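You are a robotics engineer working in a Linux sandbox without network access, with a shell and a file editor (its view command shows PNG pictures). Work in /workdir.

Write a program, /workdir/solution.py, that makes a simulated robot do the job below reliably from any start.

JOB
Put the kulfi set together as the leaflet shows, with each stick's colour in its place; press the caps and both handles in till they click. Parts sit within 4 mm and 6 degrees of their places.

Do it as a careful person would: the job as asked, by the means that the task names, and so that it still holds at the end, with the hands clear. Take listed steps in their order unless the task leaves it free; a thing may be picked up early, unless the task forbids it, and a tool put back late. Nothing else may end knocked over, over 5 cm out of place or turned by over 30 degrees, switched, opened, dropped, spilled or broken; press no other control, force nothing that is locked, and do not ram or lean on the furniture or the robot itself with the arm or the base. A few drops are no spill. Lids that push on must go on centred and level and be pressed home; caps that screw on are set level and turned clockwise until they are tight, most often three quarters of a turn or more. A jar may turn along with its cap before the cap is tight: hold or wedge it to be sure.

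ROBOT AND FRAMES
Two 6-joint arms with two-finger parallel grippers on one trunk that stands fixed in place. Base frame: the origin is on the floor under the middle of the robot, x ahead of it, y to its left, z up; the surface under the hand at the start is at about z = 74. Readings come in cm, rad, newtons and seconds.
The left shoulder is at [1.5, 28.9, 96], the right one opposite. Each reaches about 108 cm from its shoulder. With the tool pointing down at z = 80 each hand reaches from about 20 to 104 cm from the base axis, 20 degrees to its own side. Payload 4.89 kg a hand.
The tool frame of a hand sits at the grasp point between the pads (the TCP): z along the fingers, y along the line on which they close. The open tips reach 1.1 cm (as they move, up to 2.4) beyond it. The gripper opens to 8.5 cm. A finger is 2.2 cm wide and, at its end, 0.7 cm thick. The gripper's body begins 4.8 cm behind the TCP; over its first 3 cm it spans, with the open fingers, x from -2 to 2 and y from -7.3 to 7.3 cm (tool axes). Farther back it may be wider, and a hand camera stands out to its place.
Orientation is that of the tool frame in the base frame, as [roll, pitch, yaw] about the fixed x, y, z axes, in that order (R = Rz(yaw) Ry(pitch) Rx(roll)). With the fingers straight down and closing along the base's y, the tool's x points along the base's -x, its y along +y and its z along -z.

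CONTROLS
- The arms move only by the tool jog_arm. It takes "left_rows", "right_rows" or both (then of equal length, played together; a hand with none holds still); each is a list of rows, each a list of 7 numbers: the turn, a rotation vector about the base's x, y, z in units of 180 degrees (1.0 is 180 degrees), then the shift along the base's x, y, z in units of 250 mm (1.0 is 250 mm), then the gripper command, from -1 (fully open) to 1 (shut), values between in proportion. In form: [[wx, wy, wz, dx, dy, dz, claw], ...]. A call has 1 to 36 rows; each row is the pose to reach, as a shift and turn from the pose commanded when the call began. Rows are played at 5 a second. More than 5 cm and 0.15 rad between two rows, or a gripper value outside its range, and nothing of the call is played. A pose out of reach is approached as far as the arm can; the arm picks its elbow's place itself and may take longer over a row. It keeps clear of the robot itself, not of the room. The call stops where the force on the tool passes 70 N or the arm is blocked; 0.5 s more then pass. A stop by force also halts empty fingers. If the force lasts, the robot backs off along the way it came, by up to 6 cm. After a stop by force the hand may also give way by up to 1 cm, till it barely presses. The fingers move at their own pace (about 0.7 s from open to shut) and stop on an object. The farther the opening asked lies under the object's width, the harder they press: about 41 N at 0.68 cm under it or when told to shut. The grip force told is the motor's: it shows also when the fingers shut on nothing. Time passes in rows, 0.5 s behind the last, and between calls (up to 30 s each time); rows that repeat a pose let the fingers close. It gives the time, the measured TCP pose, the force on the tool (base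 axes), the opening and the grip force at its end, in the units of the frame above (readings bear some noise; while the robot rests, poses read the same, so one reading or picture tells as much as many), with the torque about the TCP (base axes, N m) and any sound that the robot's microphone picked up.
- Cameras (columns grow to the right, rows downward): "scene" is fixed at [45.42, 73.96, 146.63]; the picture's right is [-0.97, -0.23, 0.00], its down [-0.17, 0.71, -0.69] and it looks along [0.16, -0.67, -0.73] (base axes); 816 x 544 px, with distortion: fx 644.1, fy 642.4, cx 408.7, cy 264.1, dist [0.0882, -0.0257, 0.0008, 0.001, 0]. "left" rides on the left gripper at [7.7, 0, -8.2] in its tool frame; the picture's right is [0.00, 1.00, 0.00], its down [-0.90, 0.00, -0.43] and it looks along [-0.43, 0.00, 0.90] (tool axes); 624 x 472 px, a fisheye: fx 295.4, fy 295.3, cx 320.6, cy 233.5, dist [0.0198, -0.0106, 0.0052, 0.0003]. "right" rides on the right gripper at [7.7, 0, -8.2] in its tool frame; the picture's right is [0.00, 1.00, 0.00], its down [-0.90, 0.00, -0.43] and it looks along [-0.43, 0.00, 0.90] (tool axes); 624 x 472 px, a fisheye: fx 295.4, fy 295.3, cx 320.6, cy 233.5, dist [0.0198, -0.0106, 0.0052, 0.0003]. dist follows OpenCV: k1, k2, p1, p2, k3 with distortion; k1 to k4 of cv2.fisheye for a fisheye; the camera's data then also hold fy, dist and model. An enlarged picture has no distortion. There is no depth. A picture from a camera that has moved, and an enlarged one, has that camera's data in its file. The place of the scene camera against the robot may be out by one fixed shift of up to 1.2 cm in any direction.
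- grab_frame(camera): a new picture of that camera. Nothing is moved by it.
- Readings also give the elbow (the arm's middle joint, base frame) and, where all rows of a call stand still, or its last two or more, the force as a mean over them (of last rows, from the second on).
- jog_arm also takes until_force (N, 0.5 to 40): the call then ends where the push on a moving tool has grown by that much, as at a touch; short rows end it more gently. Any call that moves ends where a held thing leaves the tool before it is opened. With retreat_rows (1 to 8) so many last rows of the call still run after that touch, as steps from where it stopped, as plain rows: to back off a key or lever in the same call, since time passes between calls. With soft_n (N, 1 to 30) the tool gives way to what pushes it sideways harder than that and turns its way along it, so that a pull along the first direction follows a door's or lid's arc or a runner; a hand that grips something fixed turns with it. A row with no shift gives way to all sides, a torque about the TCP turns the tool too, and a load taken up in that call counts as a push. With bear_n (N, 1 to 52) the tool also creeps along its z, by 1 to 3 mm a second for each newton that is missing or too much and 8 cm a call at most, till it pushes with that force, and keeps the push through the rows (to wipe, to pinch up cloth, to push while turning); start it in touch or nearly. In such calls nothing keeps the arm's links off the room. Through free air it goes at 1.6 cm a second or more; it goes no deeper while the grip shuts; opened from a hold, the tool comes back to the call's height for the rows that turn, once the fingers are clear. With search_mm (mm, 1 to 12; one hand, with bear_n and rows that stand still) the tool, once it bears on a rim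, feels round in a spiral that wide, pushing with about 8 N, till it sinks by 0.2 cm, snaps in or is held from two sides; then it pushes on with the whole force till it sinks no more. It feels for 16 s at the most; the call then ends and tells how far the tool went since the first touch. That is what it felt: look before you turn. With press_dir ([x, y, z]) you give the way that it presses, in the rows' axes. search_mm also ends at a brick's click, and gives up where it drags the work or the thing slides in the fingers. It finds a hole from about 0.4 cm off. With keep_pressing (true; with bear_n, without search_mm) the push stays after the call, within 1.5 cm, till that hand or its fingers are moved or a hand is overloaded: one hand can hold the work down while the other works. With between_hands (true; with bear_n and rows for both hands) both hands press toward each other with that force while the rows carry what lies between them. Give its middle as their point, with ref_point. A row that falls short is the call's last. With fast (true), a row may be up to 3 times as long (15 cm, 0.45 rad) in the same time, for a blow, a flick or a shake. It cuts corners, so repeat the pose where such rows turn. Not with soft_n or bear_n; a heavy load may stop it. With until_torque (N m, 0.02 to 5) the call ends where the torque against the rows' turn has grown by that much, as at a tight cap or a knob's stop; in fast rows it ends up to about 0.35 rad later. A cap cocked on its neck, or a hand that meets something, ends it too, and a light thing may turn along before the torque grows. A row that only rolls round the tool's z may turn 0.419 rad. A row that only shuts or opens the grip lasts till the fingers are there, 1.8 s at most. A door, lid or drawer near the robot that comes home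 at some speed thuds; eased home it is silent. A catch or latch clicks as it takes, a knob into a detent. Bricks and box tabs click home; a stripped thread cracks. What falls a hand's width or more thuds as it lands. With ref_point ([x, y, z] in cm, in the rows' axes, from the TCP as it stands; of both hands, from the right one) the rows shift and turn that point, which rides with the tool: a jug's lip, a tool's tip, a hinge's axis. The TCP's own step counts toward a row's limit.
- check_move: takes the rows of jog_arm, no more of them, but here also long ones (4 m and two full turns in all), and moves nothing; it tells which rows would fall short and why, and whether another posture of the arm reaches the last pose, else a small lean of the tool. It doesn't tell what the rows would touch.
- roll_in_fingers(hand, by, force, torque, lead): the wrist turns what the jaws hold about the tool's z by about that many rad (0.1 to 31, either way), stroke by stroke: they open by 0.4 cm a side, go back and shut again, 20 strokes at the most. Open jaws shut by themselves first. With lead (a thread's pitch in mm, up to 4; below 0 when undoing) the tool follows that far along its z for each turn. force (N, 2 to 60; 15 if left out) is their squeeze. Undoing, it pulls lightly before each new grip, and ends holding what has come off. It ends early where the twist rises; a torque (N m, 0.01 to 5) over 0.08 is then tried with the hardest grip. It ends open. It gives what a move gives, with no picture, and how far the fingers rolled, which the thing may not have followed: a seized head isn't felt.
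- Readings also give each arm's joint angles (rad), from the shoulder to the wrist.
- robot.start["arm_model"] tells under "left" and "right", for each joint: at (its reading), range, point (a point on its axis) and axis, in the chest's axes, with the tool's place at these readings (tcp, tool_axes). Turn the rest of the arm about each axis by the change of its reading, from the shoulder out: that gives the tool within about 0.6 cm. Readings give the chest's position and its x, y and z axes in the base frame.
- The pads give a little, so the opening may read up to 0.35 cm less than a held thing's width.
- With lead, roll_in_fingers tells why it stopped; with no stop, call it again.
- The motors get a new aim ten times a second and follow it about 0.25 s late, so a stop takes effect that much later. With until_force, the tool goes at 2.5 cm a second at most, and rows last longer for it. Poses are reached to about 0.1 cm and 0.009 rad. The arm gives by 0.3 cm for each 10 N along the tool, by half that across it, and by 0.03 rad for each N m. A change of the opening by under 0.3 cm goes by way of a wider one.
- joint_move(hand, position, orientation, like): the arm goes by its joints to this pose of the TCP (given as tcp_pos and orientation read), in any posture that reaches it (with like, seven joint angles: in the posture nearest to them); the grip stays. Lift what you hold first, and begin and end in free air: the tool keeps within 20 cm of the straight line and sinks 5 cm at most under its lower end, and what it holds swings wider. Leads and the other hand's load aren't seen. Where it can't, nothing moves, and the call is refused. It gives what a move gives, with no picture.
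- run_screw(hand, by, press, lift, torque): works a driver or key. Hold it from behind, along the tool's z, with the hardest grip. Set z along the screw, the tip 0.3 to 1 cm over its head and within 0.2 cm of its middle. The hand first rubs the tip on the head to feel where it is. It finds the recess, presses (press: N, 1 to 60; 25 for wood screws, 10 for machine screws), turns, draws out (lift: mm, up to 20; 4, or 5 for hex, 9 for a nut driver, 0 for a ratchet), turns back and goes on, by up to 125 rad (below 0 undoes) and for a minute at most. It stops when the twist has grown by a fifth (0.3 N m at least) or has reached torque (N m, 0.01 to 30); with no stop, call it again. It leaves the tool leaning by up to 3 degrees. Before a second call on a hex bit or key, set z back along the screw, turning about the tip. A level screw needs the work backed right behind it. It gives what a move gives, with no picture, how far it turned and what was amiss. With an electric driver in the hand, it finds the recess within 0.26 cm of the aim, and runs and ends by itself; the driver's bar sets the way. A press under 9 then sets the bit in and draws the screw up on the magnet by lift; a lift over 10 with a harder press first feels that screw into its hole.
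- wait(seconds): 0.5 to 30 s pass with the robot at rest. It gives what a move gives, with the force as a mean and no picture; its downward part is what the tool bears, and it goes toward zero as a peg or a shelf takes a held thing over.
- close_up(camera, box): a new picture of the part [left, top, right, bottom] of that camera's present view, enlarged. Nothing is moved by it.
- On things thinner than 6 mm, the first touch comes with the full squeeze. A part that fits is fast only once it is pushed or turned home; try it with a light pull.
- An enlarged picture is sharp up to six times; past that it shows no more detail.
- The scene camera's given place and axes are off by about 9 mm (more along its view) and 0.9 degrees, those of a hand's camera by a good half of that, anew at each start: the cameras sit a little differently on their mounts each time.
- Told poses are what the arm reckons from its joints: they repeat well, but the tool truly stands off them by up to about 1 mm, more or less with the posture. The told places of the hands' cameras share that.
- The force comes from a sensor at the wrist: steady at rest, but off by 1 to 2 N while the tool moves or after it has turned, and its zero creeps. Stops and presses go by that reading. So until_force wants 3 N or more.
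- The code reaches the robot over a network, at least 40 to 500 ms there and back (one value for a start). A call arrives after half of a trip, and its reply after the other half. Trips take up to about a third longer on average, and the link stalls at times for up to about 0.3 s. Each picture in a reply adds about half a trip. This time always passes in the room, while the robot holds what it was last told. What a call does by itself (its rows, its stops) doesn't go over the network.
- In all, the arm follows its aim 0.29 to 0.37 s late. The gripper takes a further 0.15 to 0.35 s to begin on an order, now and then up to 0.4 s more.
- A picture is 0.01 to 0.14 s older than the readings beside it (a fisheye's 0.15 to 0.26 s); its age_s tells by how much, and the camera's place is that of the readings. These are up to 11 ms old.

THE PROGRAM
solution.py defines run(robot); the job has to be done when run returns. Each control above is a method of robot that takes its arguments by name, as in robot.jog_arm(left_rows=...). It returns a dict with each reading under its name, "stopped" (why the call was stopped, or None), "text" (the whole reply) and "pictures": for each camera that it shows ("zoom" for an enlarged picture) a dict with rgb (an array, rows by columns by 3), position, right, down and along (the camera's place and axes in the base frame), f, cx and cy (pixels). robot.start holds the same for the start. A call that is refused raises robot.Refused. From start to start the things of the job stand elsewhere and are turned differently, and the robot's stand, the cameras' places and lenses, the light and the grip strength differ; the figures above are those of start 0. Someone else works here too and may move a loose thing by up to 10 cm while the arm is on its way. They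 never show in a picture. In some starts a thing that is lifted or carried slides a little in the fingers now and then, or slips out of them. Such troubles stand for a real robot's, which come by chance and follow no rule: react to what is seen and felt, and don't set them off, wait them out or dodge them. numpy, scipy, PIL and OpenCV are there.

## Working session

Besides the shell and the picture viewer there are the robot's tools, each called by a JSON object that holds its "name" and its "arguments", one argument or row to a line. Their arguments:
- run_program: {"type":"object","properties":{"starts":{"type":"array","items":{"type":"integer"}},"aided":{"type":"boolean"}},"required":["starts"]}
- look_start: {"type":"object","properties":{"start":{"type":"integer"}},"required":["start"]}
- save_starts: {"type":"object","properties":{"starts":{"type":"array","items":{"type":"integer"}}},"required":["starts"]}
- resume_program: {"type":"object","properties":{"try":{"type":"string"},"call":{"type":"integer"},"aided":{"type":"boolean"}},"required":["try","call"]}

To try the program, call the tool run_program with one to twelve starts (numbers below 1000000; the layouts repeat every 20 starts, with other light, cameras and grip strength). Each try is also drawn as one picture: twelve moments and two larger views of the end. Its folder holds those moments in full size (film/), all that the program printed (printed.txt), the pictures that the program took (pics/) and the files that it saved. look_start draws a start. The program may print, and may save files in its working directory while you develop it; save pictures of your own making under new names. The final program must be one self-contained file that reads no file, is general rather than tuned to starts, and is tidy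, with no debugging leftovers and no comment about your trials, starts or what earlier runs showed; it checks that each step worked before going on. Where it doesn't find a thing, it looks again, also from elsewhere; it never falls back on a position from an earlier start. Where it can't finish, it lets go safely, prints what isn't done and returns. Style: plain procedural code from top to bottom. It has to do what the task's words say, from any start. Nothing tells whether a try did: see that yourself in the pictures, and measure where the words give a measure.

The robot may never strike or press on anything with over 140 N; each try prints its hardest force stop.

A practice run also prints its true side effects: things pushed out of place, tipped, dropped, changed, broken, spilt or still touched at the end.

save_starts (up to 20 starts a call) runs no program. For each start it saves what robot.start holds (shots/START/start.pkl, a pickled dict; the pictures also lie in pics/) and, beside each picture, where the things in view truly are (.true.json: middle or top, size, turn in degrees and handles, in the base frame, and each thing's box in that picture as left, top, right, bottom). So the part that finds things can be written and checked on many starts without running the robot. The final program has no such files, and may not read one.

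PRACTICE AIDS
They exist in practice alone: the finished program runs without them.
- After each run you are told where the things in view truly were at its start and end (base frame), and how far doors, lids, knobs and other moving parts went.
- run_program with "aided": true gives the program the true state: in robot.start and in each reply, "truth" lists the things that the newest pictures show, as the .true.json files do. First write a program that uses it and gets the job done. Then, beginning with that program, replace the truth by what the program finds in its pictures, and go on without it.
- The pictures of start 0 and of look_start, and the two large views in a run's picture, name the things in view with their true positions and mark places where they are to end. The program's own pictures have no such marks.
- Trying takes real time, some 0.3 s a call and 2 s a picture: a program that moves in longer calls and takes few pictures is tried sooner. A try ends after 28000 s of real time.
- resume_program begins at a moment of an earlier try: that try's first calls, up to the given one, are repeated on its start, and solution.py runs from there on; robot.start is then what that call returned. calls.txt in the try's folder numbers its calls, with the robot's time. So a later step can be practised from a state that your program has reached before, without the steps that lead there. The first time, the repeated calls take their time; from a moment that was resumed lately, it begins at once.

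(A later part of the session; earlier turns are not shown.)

View /workdir/v/a.jpg

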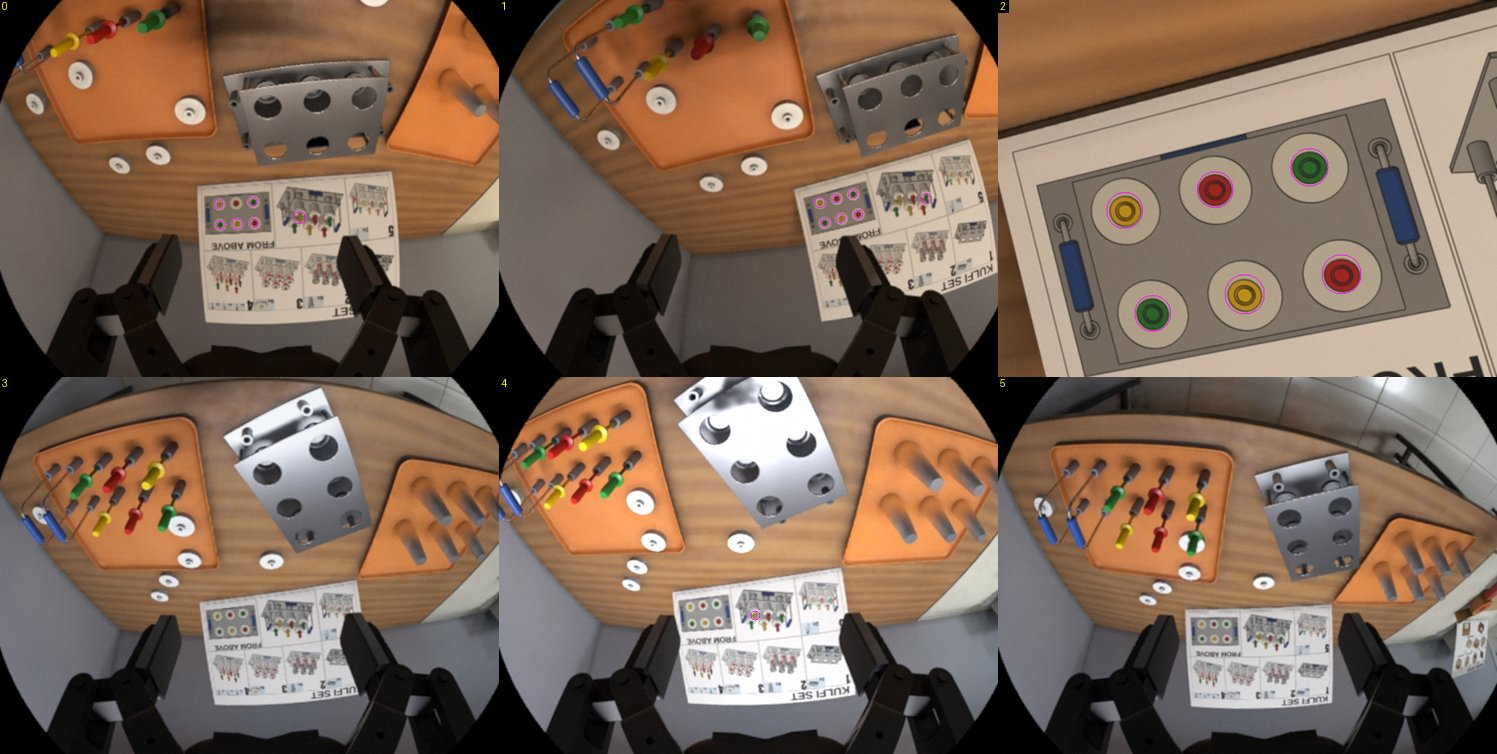

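```bash
cd /workdir && wc -l src/*.py dev/*.py && cat src/a_base.py
```

```text
  589 src/a_base.py
  119 src/b_stand.py
  138 src/c_find.py
  251 src/d_survey.py
   40 dev/fit0.py
   44 dev/hooks.py
   30 dev/kin.py
   16 dev/m1.py
   35 dev/m2.py
   15 dev/m3.py
   24 dev/m4.py
   15 dev/mont.py
   73 dev/motion0.py
   35 dev/off.py
    6 dev/run_survey.py
   12 dev/t1.py
   13 dev/t2.py
    9 dev/t3.py
 1464 total
"""Puts the kulfi set together: moulds, caps, sticks and handles, in the leaflet's order.

Lengths are in cm and angles in rad. A pose is a pair (position, 3x3 matrix of axes).
"""
import cv2
import numpy as np
from scipy.ndimage import map_coordinates, maximum_filter
from scipy.spatial.transform import Rotation

X, Y, UP = np.eye(3)
DOWN = np.diag([-1.0, 1.0, -1.0])
OTHER = {"left": "right", "right": "left"}
SIDE = {"left": 1.0, "right": -1.0}
FULL_OPENING = 8.5

# The stand in its own frame: x along it, the label on its -y side, z from the table up.
HOLES = np.array([(x, y, 0.0) for y in (3.8, -3.8) for x in (-6.4, 0.0, 6.4)])
HOLE_RADIUS = 1.8
PLATE_HALF = (9.57, 6.77)
BASE_HALF = (12.2, 7.2)
PLATE_Z = 5.58
SEAT_Z = 0.8
SOCKET_X, SOCKET_Y, SOCKET_Z = 11.0, 4.0, 3.8

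TRAY_FLOOR, TRAY_RIM, TRAY_HALF = 0.4, 2.0, (16.0, 15.15)

# The parts, each in its own frame: upright as in the finished set, with its lowest point at the origin.
LAYERS = ("mould", "cap", "stick")
COLOURS = ("red", "yellow", "green")
MOULD_LENGTH, MOULD_TIP_RADIUS, MOULD_RIM_RADIUS = 9.2, 1.07, 2.03
CAP_RADIUS, CAP_FACE, CAP_HEIGHT, CAP_BOSS_RADIUS = 2.45, 1.2, 2.0, 0.75
STICK_LENGTH, STICK_SHAFT, STICK_GRIP_RADIUS = 10.6, 7.0, 0.68
HANDLE_HEIGHT, HANDLE_GRIP_HALF, HANDLE_GRIP_RADIUS = 11.5, 2.6, 0.7
RIM_Z = SEAT_Z + MOULD_LENGTH
CAP_Z = 9.2
BOSS_Z = CAP_Z + CAP_HEIGHT

# Their bodies as rods (from, to, radius, radius) and their sharp edges as rings (centre, axis, radius).
RODS = {
    "mould": [(0 * UP, MOULD_LENGTH * UP, MOULD_TIP_RADIUS, MOULD_RIM_RADIUS)],
    "cap": [(0 * UP, CAP_FACE * UP, CAP_RADIUS, CAP_RADIUS), (CAP_FACE * UP, 1.8 * UP, CAP_BOSS_RADIUS, CAP_BOSS_RADIUS)],
    "stick": [(0.3 * UP, STICK_SHAFT * UP, 0.24, 0.24), (STICK_SHAFT * UP, 7.15 * UP, 1.1, 1.1),
              (7.15 * UP, 10.0 * UP, STICK_GRIP_RADIUS, STICK_GRIP_RADIUS),
              (10.0 * UP, STICK_LENGTH * UP, STICK_GRIP_RADIUS, 0.5)],
    "handle": [(HANDLE_HEIGHT * UP - HANDLE_GRIP_HALF * X, HANDLE_HEIGHT * UP + HANDLE_GRIP_HALF * X,
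                HANDLE_GRIP_RADIUS, HANDLE_GRIP_RADIUS),
               *[(x * X + 0.3 * UP, x * X + 10.3 * UP, 0.25, 0.25) for x in (-SOCKET_Y, SOCKET_Y)]],
}
RINGS = {
    "mould": [(0 * UP, UP, MOULD_TIP_RADIUS), (MOULD_LENGTH * UP, UP, MOULD_RIM_RADIUS)],
    "cap": [(0 * UP, UP, CAP_RADIUS), (CAP_FACE * UP, UP, CAP_RADIUS), (CAP_HEIGHT * UP, UP, CAP_BOSS_RADIUS),
            (1.8 * UP, UP, 0.28)],
    "stick": [(0 * UP, UP, 0.17), (7.15 * UP, UP, 1.1), (STICK_LENGTH * UP, UP, 0.5)],
    "handle": [*[(HANDLE_HEIGHT * UP + x * X, X, 0.62) for x in (-HANDLE_GRIP_HALF, HANDLE_GRIP_HALF)],
               *[(x * X, UP, 0.18) for x in (-SOCKET_Y, SOCKET_Y)]],
}

# The leaflet in the frame of its colour plan: the dots' spacing, and the sheet's left, right, lower and upper edge.
PLAN_SCALE = 0.565
LEAFLET_EDGES = (-33.2, 8.4, -6.3, 23.9)

S = {}


# ---------------------------------------------------------------- geometry

def rot(vector):
    return cv2.Rodrigues(np.asarray(vector, float))[0]


def rotvec(matrix):
    return Rotation.from_matrix(matrix).as_rotvec()


def unit(vector):
    vector = np.asarray(vector, float)
    return vector / np.maximum(np.linalg.norm(vector, axis=-1, keepdims=True), 1e-9)


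def wrap(angle, period=2 * np.pi):
    return (angle + period / 2) % period - period / 2


def heading(angle):
    return np.array([np.cos(angle), np.sin(angle), 0.0])


def bearing(vector):
    return float(np.arctan2(vector[1], vector[0]))


def gap(a, b):
    """Distance between two points as seen from above."""
    return float(np.hypot(a[0] - b[0], a[1] - b[1]))


def at_height(point, z):
    return np.array([point[0], point[1], z], float)


def swing(a, b):
    """Rotation vector of the shortest turn from direction a to direction b."""
    axis = np.cross(a, b)
    return unit(axis) * np.arctan2(np.linalg.norm(axis), np.dot(a, b))


def frame(z, x):
    z = unit(z)
    x = unit(x - z * np.dot(x, z))
    return np.column_stack([x, np.cross(z, x), z])


def compose(outer, inner):
    return outer[0] + outer[1] @ inner[0], outer[1] @ inner[1]


def inverse(where):
    return -where[1].T @ where[0], where[1].T


def down(yaw=0.0, lean=0.0):
    """Tool axes with the fingers down. At yaw 0 the camera is on the robot's side; lean points them away from it."""
    return rot(UP * yaw) @ rot(-Y * lean) @ DOWN


def swing_and_yaw(axes):
    tilt = swing(-UP, axes[:, 2])
    return tilt, bearing(-(rot(-tilt) @ axes)[:, 0])


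# ---------------------------------------------------------------- arms

def pose(hand):
    reply = S["reply"]
    return (np.array(reply[hand + "_tcp_pos"], float),
            Rotation.from_euler("xyz", reply[hand + "_orientation"]).as_matrix())


def opening(hand):
    return S["reply"][hand + "_opening"]


def finger_reach(width):
    """How far the fingertips stand beyond the TCP at this opening."""
    return float(np.interp(width, [0.0, 3.0, 5.0, 6.5, 8.5], [2.42, 2.36, 2.12, 1.8, 1.1]))


def claw(hand):
    return float(np.clip(1 - 2 * S["width"][hand] / FULL_OPENING, -1, 1))


def jog(**arguments):
    reply = S["reply"] = S["robot"].jog_arm(**arguments)
    if "snap" in str(reply.get("heard")) or "click" in str(reply.get("heard")):
        S["clicks"] += 1
    return reply


def path(start, waypoints, step, turn):
    """Poses along straight lines. Yaw is blended apart from tilt, so the wrist never rolls through its stop."""
    poses = []
    for goal in waypoints:
        (tilt0, yaw0), (tilt1, yaw1) = swing_and_yaw(start[1]), swing_and_yaw(goal[1])
        angle = np.hypot(np.linalg.norm(tilt1 - tilt0), yaw1 - yaw0) if tilt0 @ tilt0 + tilt1 @ tilt1 < 0.01 \
            else np.linalg.norm(tilt1 - tilt0) + abs(yaw1 - yaw0)
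        count = max(1, int(np.ceil(max(np.linalg.norm(goal[0] - start[0]) / step, angle / turn))))
        for s in np.arange(1, count + 1) / count:
            poses.append((start[0] + (goal[0] - start[0]) * s,
                          rot(tilt0 + (tilt1 - tilt0) * s) @ down(yaw0 + (yaw1 - yaw0) * s)))
        start = goal
    return poses


def rows_from(hand, start, poses):
    return [[*map(float, rotvec(axes @ start[1].T) / np.pi), *map(float, (place - start[0]) / 25), claw(hand)]
            for place, axes in poses]


def move(ways, step=4.5, turn=0.14, **options):
    """Moves the hands together through their waypoints; returns why the move was stopped, or None."""
    starts = {hand: pose(hand) for hand in ways}
    paths = {hand: path(starts[hand], ways[hand], step, turn) for hand in ways}
    count = max(map(len, paths.values())) + (0 if options else 1)
    for poses in paths.values():
        poses += [poses[-1]] * (count - len(poses))
    first = 0
    while first < count:
        last = first + 1
        while last < min(count, first + 36) and all(
                np.linalg.norm(rotvec(paths[hand][last][1] @ starts[hand][1].T)) < 2.8 for hand in ways):
            last += 1
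        rows = {hand + "_rows": rows_from(hand, starts[hand], paths[hand][first:last]) for hand in ways}
        stopped = jog(**rows, **options)["stopped"]
        if stopped:
            return stopped
        starts = {hand: paths[hand][last - 1] for hand in ways}
        first = last
    return None


def go(hand, *waypoints, **options):
    return move({hand: waypoints}, **options)


def grip(hand, width):
    S["width"][hand] = width
    jog(**{hand + "_rows": [[0.0] * 6 + [claw(hand)]] * 2})


def in_reach(hand, goal):
    """Whether the arm gets to a near-upright tool pose with its elbow still bent and its wrist off the roll stop."""
    model = S["robot"].start["arm_model"][hand]
    point = np.array(model["point"]) + S["reply"]["chest position"]
    across = np.array(model["axis"][1])
    links = np.diff(point[[1, 3, 4, 5, 6]], axis=0)
    upper, fore, _, wrist = np.linalg.norm(links - np.outer(links @ across, across), axis=1)
    offset = (point[5] - point[0]) @ across
    tool = np.linalg.norm(np.array(model["tcp"]) - model["point"][6]) + wrist
    centre = goal[0] - goal[1][:, 2] * tool - point[0]
    distance = np.hypot(centre[0], centre[1])
    if distance < 24:
        return False
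    pan = bearing(centre) - np.arcsin(offset / distance)
    normal = heading(pan + np.pi / 2)
    last_link = unit(np.cross(goal[1][:, 2], normal))
    stretch = np.linalg.norm(centre - offset * normal - wrist * last_link)
    return stretch < upper + fore - 1.5 and abs(swing_and_yaw(goal[1])[1] - pan) < 2.85 \
        and abs(goal[1][:, 2] @ normal) < 0.9


# ---------------------------------------------------------------- cameras

def camera_axes(picture):
    return np.column_stack([picture["right"], picture["down"], picture["along"]])


def mounted(picture, mount):
    """The picture with its camera's pose corrected by a shift and a turn in the camera's own axes."""
    place, axes = picture["told"]
    return {**picture, "eye": place + axes @ mount[:3], "axes": axes @ rot(mount[3:])}


def adopt(picture, hand):
    told = np.array(picture["position"], float), Rotation.from_matrix(camera_axes(picture)).as_matrix()
    tone = np.sqrt(picture["rgb"].astype(np.float32) + 8) * 16
    return mounted({**picture, "told": told, "hand": hand, "tool": pose(hand), "width": opening(hand),
                    "tone": cv2.GaussianBlur(tone, (0, 0), 0.8)}, S["mount"][hand])


def project(picture, points):
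    local = (np.atleast_2d(points) - picture["eye"]) @ picture["axes"]
    if picture.get("model") == "fisheye":
        radius = np.maximum(np.hypot(local[:, 0], local[:, 1]), 1e-9)
        angle = np.arctan2(radius, local[:, 2])
        scale = angle * np.polyval([*picture["dist"][::-1], 1.0], angle ** 2) / radius
    else:
        scale = 1 / np.maximum(local[:, 2], 1e-3)
    return local[:, :2] * scale[:, None] * [picture["f"], picture.get("fy", picture["f"])] \
        + [picture["cx"], picture["cy"]]


def rays(picture, pixels):
    flat = (np.atleast_2d(pixels) - [picture["cx"], picture["cy"]]) / [picture["f"], picture.get("fy", picture["f"])]
    if picture.get("model") != "fisheye":
        return unit(np.column_stack([flat, np.ones(len(flat))])) @ picture["axes"].T
    angle = radius = np.linalg.norm(flat, axis=1)
    for _ in range(6):
        angle = radius / np.polyval([*picture["dist"][::-1], 1.0], angle ** 2)
    return np.column_stack([unit(flat) * np.sin(angle)[:, None], np.cos(angle)]) @ picture["axes"].T


def on_level(picture, pixels, z):
    way = rays(picture, pixels)
    return picture["eye"] + way * ((z - picture["eye"][2]) / np.minimum(way[:, 2], -1e-3))[:, None]


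def camera_at(hand, tool):
    """The hand's wide camera as it stands with the tool at this pose."""
    place, axes = S["camera"][hand]
    told = tool[0] + tool[1] @ place, tool[1] @ axes
    return mounted({**S["lens"][hand], "told": told}, S["mount"][hand])


def wide_view(hand):
    return adopt(S["robot"].grab_frame(camera=hand)["pictures"][hand], hand)


def close_view(hand, centre, radius):
    """An enlarged picture of the ball with this centre and radius."""
    camera = camera_at(hand, pose(hand))
    height, width = camera["rgb"].shape[:2]
    half = camera["f"] * np.arctan2(radius, np.linalg.norm(centre - camera["eye"]))
    half = np.clip(half, 40, height * 0.4)
    u, v = np.clip(project(camera, centre)[0], half + 1, [width - half - 1, height - half - 1])
    box = [int(u - half), int(v - half), int(u + half), int(v + half)]
    return adopt(S["robot"].close_up(camera=hand, box=box)["pictures"]["zoom"], hand)


def viewpoint(hand, target, distance, axes):
    """The tool pose from which the hand's camera faces the target."""
    place, camera = S["camera"][hand]
    return target - axes @ (camera[:, 2] * distance + place), axes


def in_box(origin, points, low, high):
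    """Which lines of sight from origin to the points pass through the box."""
    way = points - origin
    way = np.where(np.abs(way) < 1e-9, 1e-9, way)
    a, b = (np.array(low) - origin) / way, (np.array(high) - origin) / way
    enter, leave = np.minimum(a, b).max(axis=1), np.maximum(a, b).min(axis=1)
    return (enter < leave) & (enter < 1) & (leave > 0)


def visible(picture, points, margin=0.12):
    """Which points lie in the picture and are not hidden by the camera's own gripper."""
    height, width = picture["rgb"].shape[:2]
    pixels = project(picture, points)
    seen = np.all((pixels > 4) & (pixels < [width - 5, height - 5]), axis=1)
    seen &= unit(points - picture["eye"]) @ picture["axes"][:, 2] > 0.42
    place, axes = picture["tool"]
    eye, local = (picture["eye"] - place) @ axes, (points - place) @ axes
    local[:, 1] = np.abs(local[:, 1])
    inner, tip = picture["width"] / 2, finger_reach(picture["width"])
    for low, high in (((-1.1, inner, tip - 4.0), (1.1, inner + 1.4, tip)),
                      ((-1.9, inner - 0.1, -9.0), (1.9, inner + 3.6, tip - 3.6)),
                      ((-2.0, -4.0, -9.0), (2.0, 7.5, -4.7))):
        seen &= ~in_box(eye * [1, 0, 1] + Y * eye[1] * np.sign(((points - place) @ axes)[:, 1:2]), local,
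                        np.array(low) - margin, np.array(high) + margin)
    return seen


def sample(image, pixels):
    shape = pixels.shape[:-1]
    flat = pixels.reshape(-1, 2)
    return np.stack([map_coordinates(image[..., k], flat.T[::-1], order=1, mode="nearest", output=np.float32)
                     for k in range(image.shape[2])], axis=-1).reshape(*shape, -1)


def hsv(rgb):
    """Hue in degrees from -60 to 300, saturation and value from 0 to 1."""
    rgb = np.asarray(rgb, np.float32)
    out = cv2.cvtColor(rgb.reshape(1, -1, 3) / 255, cv2.COLOR_RGB2HSV).reshape(rgb.shape)
    return (out[..., 0] + 60) % 360 - 60, out[..., 1], out[..., 2]


def coloured(rgb, name):
    hue, saturation, value = hsv(rgb)
    low, high, vivid = {"red": (-25, 9, 0.42), "orange": (12, 30, 0.58), "yellow": (38, 68, 0.5),
                        "green": (85, 165, 0.3), "blue": (200, 250, 0.42)}[name]
    return (hue > low) & (hue < high) & (saturation > vivid) & (value > 0.08)


def colour_at(picture, points):
    return sample(picture["rgb"], project(picture, points))


# ---------------------------------------------------------------- outlines and their fit
# An outline is an array of rows (point, tangent) in 3D.

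def circle(centre, radius, count=32, axis=UP):
    axes = frame(axis, X if abs(axis[0]) < 0.8 else Y)
    angles = (np.arange(count) + 0.5) * 2 * np.pi / count
    cos, sin = np.cos(angles)[:, None], np.sin(angles)[:, None]
    return np.hstack([centre + radius * (cos * axes[:, 0] + sin * axes[:, 1]), cos * axes[:, 1] - sin * axes[:, 0]])


def segment(a, b, count=12):
    s = ((np.arange(count) + 0.5) / count)[:, None]
    return np.hstack([a + (b - a) * s, np.tile(unit(b - a), (count, 1))])


def rectangle(half, z, spacing=0.7):
    corners = [np.array([i * half[0], j * half[1], z]) for i, j in ((1, 1), (-1, 1), (-1, -1), (1, -1), (1, 1))]
    return np.vstack([segment(a, b, int(np.linalg.norm(b - a) / spacing)) for a, b in zip(corners, corners[1:])])


def flanks(eye, a, b, radius_a, radius_b, count=10):
    """The two lines along which a rod or cone from a to b stands out against its background."""
    axis = unit(b - a)
    toward = eye - a - axis * np.dot(eye - a, axis)
    radius_at_eye = radius_a + (radius_b - radius_a) * np.dot(eye - a, axis) / np.linalg.norm(b - a)
    cos = np.clip(radius_at_eye / np.linalg.norm(toward), -1, 1)
    toward = unit(toward)
    sides = [cos * toward + sign * np.sqrt(1 - cos ** 2) * np.cross(axis, toward) for sign in (1, -1)]
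    return np.vstack([segment(a + side * radius_a, b + side * radius_b, count) for side in sides])


def placed(outline, origin, axes):
    return np.hstack([outline[:, :3] @ axes.T + origin, outline[:, 3:] @ axes.T])


def behind_rod(eye, points, a, b, radius_a, radius_b):
    """Which points the rod or cone from a to b hides from the eye."""
    length, axis = np.linalg.norm(b - a), unit(b - a)
    way, distance = unit(points - eye), np.linalg.norm(points - eye, axis=1)
    height, climb = np.dot(eye - a, axis), way @ axis
    climb = np.where(np.abs(climb) < 1e-6, 1e-6, climb)
    enter, leave = np.sort([-height / climb, (length - height) / climb], axis=0)
    enter, leave = np.maximum(enter, 0), np.minimum(leave, distance - 0.1)
    offset, drift = eye - a - axis * height, way - np.outer(climb, axis)
    depth = np.clip(-(drift @ offset) / np.maximum((drift ** 2).sum(axis=1), 1e-9), enter, np.maximum(enter, leave))
    radius = radius_a + (radius_b - radius_a) * (height + depth * climb) / length
    return (enter < leave) & (np.linalg.norm(offset + drift * depth[:, None], axis=1) < radius)


def nearest_edges(picture, outline, reach):
    """For each outline point: the clearest edge within reach (cm) across it, its normal and how clear it is."""
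    pixels = project(picture, outline[:, :3])
    along = unit(project(picture, outline[:, :3] + 0.01 * outline[:, 3:]) - pixels)
    across = along[:, ::-1] * [1, -1]
    scale = picture["f"] / np.median(np.linalg.norm(outline[:, :3] - picture["eye"], axis=1))
    span = max(1.5, reach * scale)
    steps = np.arange(-np.ceil(span) - 1, np.ceil(span) + 1.1, 0.5)
    line = pixels[:, None] + steps[None, :, None] * across[:, None]
    before, middle, after = (sample(picture["tone"], line + k * along[:, None]) for k in (-1.5, 0.0, 1.5))
    profile = (before + middle + after) / 3
    strength = np.linalg.norm(profile[:, 2:] - profile[:, :-2], axis=2)
    slant = np.linalg.norm(after - before, axis=2)[:, 1:-1] / 3
    steps = steps[1:-1]
    peak = (strength[:, 1:-1] >= strength[:, :-2]) & (strength[:, 1:-1] >= strength[:, 2:])
    merit = peak * (np.sqrt(strength) * np.exp(-0.5 * (steps / span) ** 2) * (strength > 2 * slant))[:, 1:-1]
    row, best = np.arange(len(pixels)), merit.argmax(axis=1) + 1
    a, b, c = strength[row, best - 1], strength[row, best], strength[row, best + 1]
    offset = steps[best] + 0.25 * np.clip((a - c) / (a - 2 * b + c - 1e-6), -2, 2)
    clear = np.clip((b - 1.5) / 3, 0, 1) * (merit.max(axis=1) > 0)
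    return pixels + offset[:, None] * across, across, clear, scale


def fit(scene, start, reaches, spread):
    """Fits parameters so that outlines fall on edges in pictures.

    scene(x) gives a list of (picture, outline) and scene(x, True) says which of their points can be seen.
    spread is how far each parameter is expected to lie from its start.
    Returns the parameters and, for each picture, the share of the points in sight that lie on an edge.
    """
    start, spread = np.array(start, float), np.array(spread, float)
    x = start.copy()
    free = np.flatnonzero(spread > 0)
    for reach in reaches:
        masks = scene(x, True)
        if min(mask.sum() for mask in masks) < 6:
            return x, [0.0] * len(masks)
        found = [nearest_edges(picture, outline[mask], reach) for (picture, outline), mask in zip(scene(x), masks)]

        def misses(values):
            return [((project(picture, outline[mask, :3]) - edge) * normal).sum(axis=1) / scale
                    for (picture, outline), mask, (edge, normal, _, scale) in zip(scene(values), masks, found)]

        clear = np.concatenate([item[2] for item in found])
        miss = np.concatenate(misses(x))
        slope = np.column_stack([(np.concatenate(misses(x + 1e-3 * spread[k] * np.eye(len(x))[k])) - miss) / 1e-3
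                                 for k in free])
        change = np.zeros(len(free))
        for width in np.maximum(reach * np.array([0.8, 0.5, 0.3, 0.2, 0.2]), 0.015):
            weight = clear / (1 + ((miss + slope @ change) / width) ** 2) / (3 * width) ** 2
            change = np.linalg.solve(slope.T @ (slope * weight[:, None]) + np.eye(len(free)),
                                     -slope.T @ (miss * weight) - (x - start)[free] / spread[free])
        x[free] += change * spread[free]
    return x, [float(np.mean(item[2] * (np.abs(miss) < max(0.05, 1.0 / item[3]))))
               for item, miss in zip(found, misses(x))]


def fit_one(picture, outline_of, start, reaches, spread, hidden=None):
    """fit() for one picture; hidden(x, points) tells which points other things cover."""
    def scene(x, masks=False):
        outline = outline_of(x)
        if not masks:
            return [(picture, outline)]
        seen = visible(picture, outline[:, :3])
        return [seen if hidden is None else seen & ~hidden(x, outline[:, :3])]

    x, shares = fit(scene, start, reaches, spread)
    return x, shares[0]


def plan_view(picture, centre, half, pitch):
    """The picture redrawn on the level square round centre: its points, their pixels and which are in sight."""
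    steps = np.arange(-round(half / pitch), round(half / pitch) + 1) * pitch
    points = centre + steps[None, :, None] * X + steps[:, None, None] * Y
    flat = points.reshape(-1, 3)
    pixels = project(picture, flat).reshape(len(steps), len(steps), 2).astype(np.float32)
    count = len(steps[::3])
    seen = visible(picture, points[::3, ::3].reshape(-1, 3), 0.25).reshape(count, count)
    return points, pixels, seen.repeat(3, axis=0).repeat(3, axis=1)[:len(steps), :len(steps)]


def edge_field(picture, centre, half, pitch):
    """Edge directions on a level square, as complex numbers of doubled angle and of size up to 1."""
    _, pixels, seen = plan_view(picture, centre, half, pitch)
    blur = 0.4 * pitch * picture["f"] / np.linalg.norm(centre - picture["eye"])
    tone = cv2.GaussianBlur(picture["tone"], (0, 0), blur) if blur > 0.6 else picture["tone"]
    image = cv2.GaussianBlur(cv2.remap(tone, pixels, None, cv2.INTER_LINEAR), (0, 0), 0.7)
    slope = cv2.Sobel(image, cv2.CV_32F, 1, 0) / 8 + 1j * cv2.Sobel(image, cv2.CV_32F, 0, 1) / 8
    return seen * (slope ** 2).sum(axis=2) / ((np.abs(slope) ** 2).sum(axis=2) + 12)


def match(picture, outline, centre, half, pitch, yaws=(0.0,)):
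    """Slides and turns an outline made of level curves over the square round centre.

    Returns the best agreement with the picture's edges at each place, the yaw that gives it and the places.
    """
    size = np.linalg.norm(outline[:, :2], axis=1).max() + 2 * pitch
    levels = np.round(outline[:, 2], 2)
    count, pad = round(half / pitch), round(size / pitch)
    side = cv2.getOptimalDFTSize(2 * (count + pad) + 1)
    spectra = {z: np.fft.fft2(edge_field(picture, centre + UP * z, (count + pad) * pitch, pitch), (side, side))
               for z in np.unique(levels)}
    best, best_yaw = np.full((2 * count + 1,) * 2, -1.0), np.zeros((2 * count + 1,) * 2)
    for yaw in yaws:
        turned = placed(outline, np.zeros(3), rot(UP * yaw))
        column, row = (np.round(turned[:, :2] / pitch).astype(int) + pad).T
        total = 0
        for z, spectrum in spectra.items():
            template, here = np.zeros((side, side), np.complex64), levels == z
            np.add.at(template, (row[here], column[here]), -(turned[here, 3] + 1j * turned[here, 4]) ** 2)
            total = total + spectrum * np.conj(np.fft.fft2(template))
        score = np.fft.ifft2(total).real[:2 * count + 1, :2 * count + 1] / len(outline)
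        best_yaw[score > best] = yaw
        best = np.maximum(best, score)
    steps = np.arange(-count, count + 1) * pitch
    return best, best_yaw, centre + steps[None, :, None] * X + steps[:, None, None] * Y


def peaks(score, least, apart, most=12):
    """Indices of the highest local maxima, best first."""
    rows, columns = np.nonzero((score == maximum_filter(score, 2 * int(apart) + 1)) & (score > least))
    return sorted(zip(rows, columns), key=lambda index: -score[index])[:most]


# ---------------------------------------------------------------- parts in pictures

def hidden_by_part(eye, points, kind, where, margin):
    eye, points = (eye - where[0]) @ where[1], (points - where[0]) @ where[1]
    return np.any([behind_rod(eye, points, a, b, radius_a + margin, radius_b + margin)
                   for a, b, radius_a, radius_b in RODS[kind]], axis=0)


def part_outline(kind, where, eye):
    eye = (eye - where[0]) @ where[1]
    curves = [circle(centre, radius, int(12 + 12 * radius), axis) for centre, axis, radius in RINGS[kind]]
    curves += [flanks(eye, a, b, radius_a, radius_b, int(2.5 * np.linalg.norm(b - a)))
               for a, b, radius_a, radius_b in RODS[kind] if np.linalg.norm(b - a) > 1]
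    return placed(np.vstack(curves), *where)


def fit_part(picture, kind, where, shift, turn, reaches, above=0.0, pivot=0.0, hidden=None):
    """A part's pose refined in one picture, and the share of its outline that agrees.

    shift and turn say how far it may be off along and about its own axes, turning at height pivot.
    What lies lower than above is taken to be out of sight.
    """
    def posed(x):
        return compose(where, (x[:3] + UP * pivot - rot(x[3:]) @ UP * pivot, rot(x[3:])))

    def covered(x, points):
        out = hidden_by_part(picture["eye"], points, kind, posed(x), -0.015) | (points[:, 2] < above)
        return out if hidden is None else out | hidden(points)

    x, share = fit_one(picture, lambda x: part_outline(kind, posed(x), picture["eye"]), np.zeros(6), reaches,
                       [*shift, *turn], covered)
    return posed(x), share


def patch(picture, where, z, radii):
    """The colours on level rings round a part's axis."""
    points = placed(np.vstack([circle(UP * z, radius, 16) for radius in radii]), *where)[:, :3]
    seen = visible(picture, points)
    return colour_at(picture, points[seen] if seen.any() else points)


def stick_colour(picture, where):
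    colours = np.vstack([patch(picture, where, z, (0.1, 0.35)) for z in (8.5, 9.3, 10.0, STICK_LENGTH)])
    shares = [coloured(colours, name).mean() for name in COLOURS]
    return COLOURS[int(np.argmax(shares))] if max(shares) > 0.55 else None


def looks_like_cap(picture, where):
    """A pale disc with a dark bore in its middle."""
    _, saturation, value = hsv(patch(picture, where, CAP_FACE, (1.5, 2.0)))
    bore = hsv(patch(picture, where, 1.8, (0.0, 0.12)))[2].min()
    return np.quantile(saturation, 0.75) < 0.3 and np.median(value) > 0.22 and bore < 0.82 * np.median(value) \
        and np.quantile(value, 0.15) > 0.55 * np.median(value)


def looks_like_mould_end(picture, where):
    """A plain grey disc with nothing else that is grey round it."""
    _, saturation, value = hsv(patch(picture, where, 0.0, (0.0, 0.4, 0.8)))
    around = hsv(patch(picture, where, 0.0, (2.6,)))[1]
    return np.quantile(saturation, 0.85) < 0.3 and value.min() > 0.6 * np.median(value) and np.mean(around > 0.33) > 0.4
```

```bash
cd /workdir && cat src/b_stand.py src/c_find.py
```

```text
# ---------------------------------------------------------------- the stand
# S["stand"] is (x, y, yaw); S["filled"] counts the parts at each hole: 0 none, 1 mould, 2 cap, 3 stick.

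def stand_frame(stand=None):
    x, y, yaw = S["stand"] if stand is None else stand
    return np.array([x, y, S["table"]]), rot(UP * yaw)


def on_stand(point, z=0.0, stand=None):
    origin, axes = stand_frame(stand)
    return origin + (np.asarray(point, float) + UP * z) @ axes.T


def stand_outline():
    parts = [rectangle(PLATE_HALF, PLATE_Z)]
    for hole, filled in zip(HOLES, S["filled"]):
        z, radius = ((PLATE_Z, HOLE_RADIUS), (RIM_Z, MOULD_RIM_RADIUS), (CAP_Z + CAP_FACE, CAP_RADIUS))[min(filled, 2)]
        parts.append(circle(hole + UP * z, radius, 28))
    return np.vstack(parts)


def seat(kind, index, stand=None):
    """Where a part belongs on the stand: at a hole, or for a handle at an end."""
    axes = stand_frame(stand)[1]
    if kind == "handle":
        return on_stand(X * SOCKET_X * (2 * index - 1), SEAT_Z, stand), axes @ rot(UP * np.pi / 2)
    return on_stand(HOLES[index], {"mould": SEAT_Z, "cap": CAP_Z, "stick": BOSS_Z - STICK_SHAFT}[kind], stand), axes


def seated_parts(stand=None):
    parts = [(kind, seat(kind, index, stand)) for index, filled in enumerate(S["filled"]) for kind in LAYERS[:filled]]
    return parts + [("handle", seat("handle", end, stand)) for end in S["handles"]]


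def hidden_by_load(picture, points):
    load = S["load"][picture["hand"]]
    if load is None:
        return np.zeros(len(points), bool)
    return hidden_by_part(picture["eye"], points, load["kind"], compose(picture["tool"], load["hold"]), 0.25)


def hidden_by_set(eye, points, stand=None):
    hidden = np.zeros(len(points), bool)
    for kind, where in seated_parts(stand):
        hidden |= hidden_by_part(eye, points, kind, where, 0.0)
    return hidden


def fit_stand(picture, stand, reaches, loose=0.0):
    """The stand's pose refined in one picture, with its height and the share of its outline that agrees."""
    outline = stand_outline()

    def outline_of(x):
        origin, axes = stand_frame(x[:3])
        return placed(outline, origin + UP * x[3], axes)

    def hidden(x, points):
        return hidden_by_set(picture["eye"], points, x[:3]) | hidden_by_load(picture, points)

    x, share = fit_one(picture, outline_of, [*stand, 0.0], reaches, [1.0, 1.0, 0.1, loose], hidden)
    return x[:3], x[3], share


def search_stand(picture, centre, half, yaws, loose=0.0):
    """The best place for the stand within the square round centre, as fit_stand() gives it."""
    score, yaw, places = match(picture, stand_outline(), at_height(centre, S["table"]), half, 0.3, yaws)
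    fits = [fit_stand(picture, [*places[index][:2], yaw[index]], (0.5, 0.3, 0.2, 0.1), loose)
            for index in peaks(score, 0.6 * score.max(), 8, 3)]
    return max(fits, key=lambda item: item[2], default=(np.zeros(3), 0.0, 0.0))


def fit_mount(pictures, hand, stand):
    """How the camera sits on the hand, from pictures of the stand taken from several sides.

    Returns the camera's correction, the stand's pose, its rise over the assumed table and each picture's agreement.
    """
    outline = stand_outline()
    marks = outline[::9, :3]
    spread = np.array([1.0] * 3 + [0.02] * 3 + [3.0, 3.0, 0.2, 1.0])
    targets = []
    for picture in pictures:
        seen, rise, _ = search_stand(picture, stand, 3.0, stand[2] + np.arange(-2, 3) * 0.03, 2.0)
        targets.append(project(picture, on_stand(marks, rise, seen)).ravel())

    def misses(x):
        return np.concatenate([project(mounted(picture, x[:6]), on_stand(marks, x[9], x[6:9])).ravel() - target
                               for picture, target in zip(pictures, targets)])

    start = np.array([*S["mount"][hand], *stand, 0.0])
    x = start.copy()
    for _ in range(4):
        miss = misses(x)
        slope = np.column_stack([(misses(x + 1e-3 * row) - miss) / 1e-3 for row in np.diag(spread)]) / 5
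        x -= spread * np.linalg.solve(slope.T @ slope + np.eye(10), slope.T @ miss / 5 + (x - start) / spread)

    def scene(x, masks=False):
        origin, axes = stand_frame(x[6:9])
        views = [(mounted(picture, x[:6]), placed(outline, origin + UP * x[9], axes)) for picture in pictures]
        return [visible(picture, curve[:, :3]) for picture, curve in views] if masks else views

    x, shares = fit(scene, x, (0.25, 0.15, 0.1, 0.1), spread)
    return x[:6], x[6:9], x[9], shares


def label_votes(picture):
    """Evidence from one picture that the label is on the stand's -y side (above 0) or on its +y side (below 0)."""
    origin, axes = stand_frame()
    eye = (picture["eye"] - origin) @ axes
    side = np.sign(eye[1])
    if abs(eye[1]) < BASE_HALF[1] + 0.12 * eye[2]:
        return 0.0
    patch = on_stand([(x, side * (BASE_HALF[1] - 0.1), z) for x in np.linspace(-2.6, 2.6, 27)
                      for z in np.linspace(0.6, 2.2, 9)])
    if visible(picture, patch).mean() < 0.7:
        return 0.0
    blue = coloured(colour_at(picture, patch), "blue").mean()
    return -side * float(np.interp(blue, [0.0, 0.04, 0.12], [-1.0, 0.0, 2.0]))


# ---------------------------------------------------------------- finding things
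# A thing is a dict of its kind, its pose (where), how well it was seen (share) and, for a stick, its colour.

def in_tray(point, tray):
    return np.all(np.abs((point[:2] - tray[:2]) @ rot(UP * tray[2])[:2, :2]) < TRAY_HALF)


def floor_at(point):
    return S["table"] + TRAY_FLOOR * any(in_tray(point, tray) for tray in S["trays"].values())


def find_tray(picture, centre, half):
    outline = rectangle(np.array(TRAY_HALF) - 0.1, TRAY_RIM)
    score, yaw, places = match(picture, outline, at_height(centre, S["table"]), half, 0.4, np.arange(-0.6, 0.61, 0.03))
    index = np.unravel_index(score.argmax(), score.shape)
    return np.array([*places[index][:2], yaw[index]]) if score[index] > 0.3 else None


def ring_places(picture, rings, centre, half, pitch, least, most):
    outline = np.vstack([circle(UP * z, radius, 32) for z, radius in rings])
    score, _, places = match(picture, outline, at_height(centre, S["table"] + TRAY_FLOOR), half, pitch)
    return [at_height(places[index], floor_at(places[index])) for index in peaks(score, least, 1.5 / pitch, most)]


def find_moulds(picture, centre, half):
    """Moulds that stand on their rims."""
    found = []
    for place in ring_places(picture, [(MOULD_LENGTH, MOULD_TIP_RADIUS)], centre, half, 0.15, 0.5, 20):
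        where = place + UP * MOULD_LENGTH, DOWN
        if looks_like_mould_end(picture, where):
            where, share = fit_part(picture, "mould", where, (0.3, 0.3, 0), (0, 0, 0), (0.2, 0.1))
            found.append({"kind": "mould", "where": where, "share": share})
    return [thing for thing in found if thing["share"] > 0.35]


def find_caps(picture, centre, half):
    """Caps that lie the right way up."""
    found = []
    for place in ring_places(picture, [(CAP_FACE, CAP_RADIUS)], centre, half, 0.25, 0.35, 20):
        where, share = fit_part(picture, "cap", (place, np.eye(3)), (0.4, 0.4, 0), (0, 0, 0), (0.3, 0.2, 0.1))
        if share > 0.35 and looks_like_cap(picture, where):
            found.append({"kind": "cap", "where": where, "share": share})
    return found


def find_sticks(picture, centre, half):
    """Sticks that stand in their holders."""
    found = []
    for place in ring_places(picture, [(7.15, 1.1), (STICK_LENGTH, 0.5)], centre, half, 0.12, 0.35, 20):
        if stick_colour(picture, (place, np.eye(3))):
            where, share = fit_part(picture, "stick", (place, np.eye(3)), (0.3, 0.3, 0), (0.02, 0.02, 0), (0.2, 0.1),
                                    above=place[2] + 6.5, pivot=9.0)
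            found.append({"kind": "stick", "where": where, "share": share, "colour": stick_colour(picture, where)})
    return [thing for thing in found if thing["share"] > 0.5 and thing["colour"]]


def blobs(picture, names, centre, half, pitch=0.15):
    """The patches of these colours on the level square round centre, each as an array of points."""
    points, pixels, seen = plan_view(picture, centre, half, pitch)
    image = cv2.remap(picture["rgb"], pixels, None, cv2.INTER_LINEAR)
    mask = seen & np.any([coloured(image, name) for name in names], axis=0)
    mask = cv2.morphologyEx(mask.astype(np.uint8), cv2.MORPH_CLOSE, np.ones((3, 3), np.uint8))
    count, labels, sizes, _ = cv2.connectedComponentsWithStats(mask)
    return [points[labels == k] for k in range(1, count) if sizes[k, cv2.CC_STAT_AREA] * pitch ** 2 > 1.5]


def long_axis(points):
    """The middle, direction, length and width of a patch."""
    way = unit([*np.linalg.eigh(np.cov(points[:, :2].T))[1][:, 1], 0.0])
    along, across = points @ way, points @ np.cross(UP, way)
    return points.mean(axis=0), way, np.ptp(along), np.ptp(across)


def find_handles(picture, centre, half):
    """Handles that stand in their holders."""
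    found = []
    for blob in blobs(picture, ["blue"], at_height(centre, S["table"] + TRAY_FLOOR + HANDLE_HEIGHT), half):
        middle, way, length, width = long_axis(blob)
        if 4.0 < length < 7.0 and 1.0 < width < 2.8:
            where = middle - UP * HANDLE_HEIGHT, frame(UP, way)
            where, share = fit_part(picture, "handle", where, (0.4, 0.3, 0), (0, 0, 0.05), (0.3, 0.15, 0.1),
                                    above=middle[2] - 1.0, pivot=HANDLE_HEIGHT)
            found.append({"kind": "handle", "where": where, "share": share})
    return [thing for thing in found if thing["share"] > 0.5]


def plan_dots(picture):
    """Round spots of the sticks' colours that lie in a pale ring: a list of (pixel, radius, colour)."""
    dots = []
    ring = circle(np.zeros(3), 1.0, 16)[:, :2]
    for name in COLOURS:
        mask = coloured(cv2.GaussianBlur(picture["rgb"], (0, 0), 0.7), name).astype(np.uint8)
        for contour in cv2.findContours(mask, cv2.RETR_EXTERNAL, cv2.CHAIN_APPROX_NONE)[0]:
            pixel, radius = cv2.minEnclosingCircle(contour)
            if 2 < radius < 60 and cv2.contourArea(cv2.convexHull(contour)) > 1.4 * radius ** 2:
                _, saturation, value = hsv(sample(picture["rgb"], pixel + ring * (1.45 * radius + 1)))
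                if np.quantile(saturation, 0.85) < 0.35 and np.quantile(value, 0.3) > 0.25:
                    dots.append((np.array(pixel), radius, name))
    return dots


def plan_pose(picture, pixels):
    """The pose of the colour plan whose six dots lie at these pixels, and by how much they miss it."""
    way = rays(picture, pixels)
    view = frame(way.mean(axis=0), picture["axes"][:, 0])
    flat = way @ view
    flat = flat[:, :2] / flat[:, 2:]
    _, turns, shifts, _ = cv2.solvePnPGeneric(HOLES * PLAN_SCALE, flat, np.eye(3), None, flags=cv2.SOLVEPNP_IPPE)
    poses = [(picture["eye"] + view @ shift.ravel(), view @ rot(turn.ravel())) for turn, shift in zip(turns, shifts)]
    where = min(poses, key=lambda item: abs(item[1][2, 0]) + max(0, -item[1][2, 2]) + max(0, item[1][0, 2]))
    dots = where[0] + HOLES * PLAN_SCALE @ where[1].T
    return where, np.linalg.norm(np.cross(dots - picture["eye"], way), axis=1).max()


def find_plan(picture):
    """Reads the leaflet's view from above: the colour for each hole, and the pose of that drawing."""
    dots = plan_dots(picture)
    pixels = np.array([dot[0] for dot in dots])
    readings = []
    for a, (middle, radius, _) in enumerate(dots):
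        near = [k for k, dot in enumerate(dots) if k != a and 2.5 < np.linalg.norm(dot[0] - middle) / radius < 12]
        for b, c in ((b, c) for b in near for c in near if b != c):
            right, back = pixels[b] - middle, pixels[c] - middle
            if right[0] * back[1] - right[1] * back[0] > -0.5 * np.linalg.norm(right) * np.linalg.norm(back):
                continue
            grid = middle + np.outer(np.sign(HOLES[:, 0]), right) + np.outer(HOLES[:, 1] > 0, back)
            misses = np.linalg.norm(grid[:, None] - pixels, axis=2)
            chosen = misses.argmin(axis=1)
            if misses.min(axis=1).max() > 0.2 * np.linalg.norm(right) or len(set(chosen)) < 6:
                continue
            where, miss = plan_pose(picture, pixels[chosen])
            bar = np.array([(x, y, 0.0) for x in np.linspace(-2, 2, 9) for y in np.linspace(-8.4, -6.2, 23)])
            label = coloured(colour_at(picture, where[0] + bar * PLAN_SCALE @ where[1].T), "blue").mean()
            if miss < 0.25:
                readings.append((label + 0.01 * where[1][2, 1], [dots[k][2] for k in chosen], where))
    return max(readings, key=lambda item: item[0])[1:] if readings else None
```

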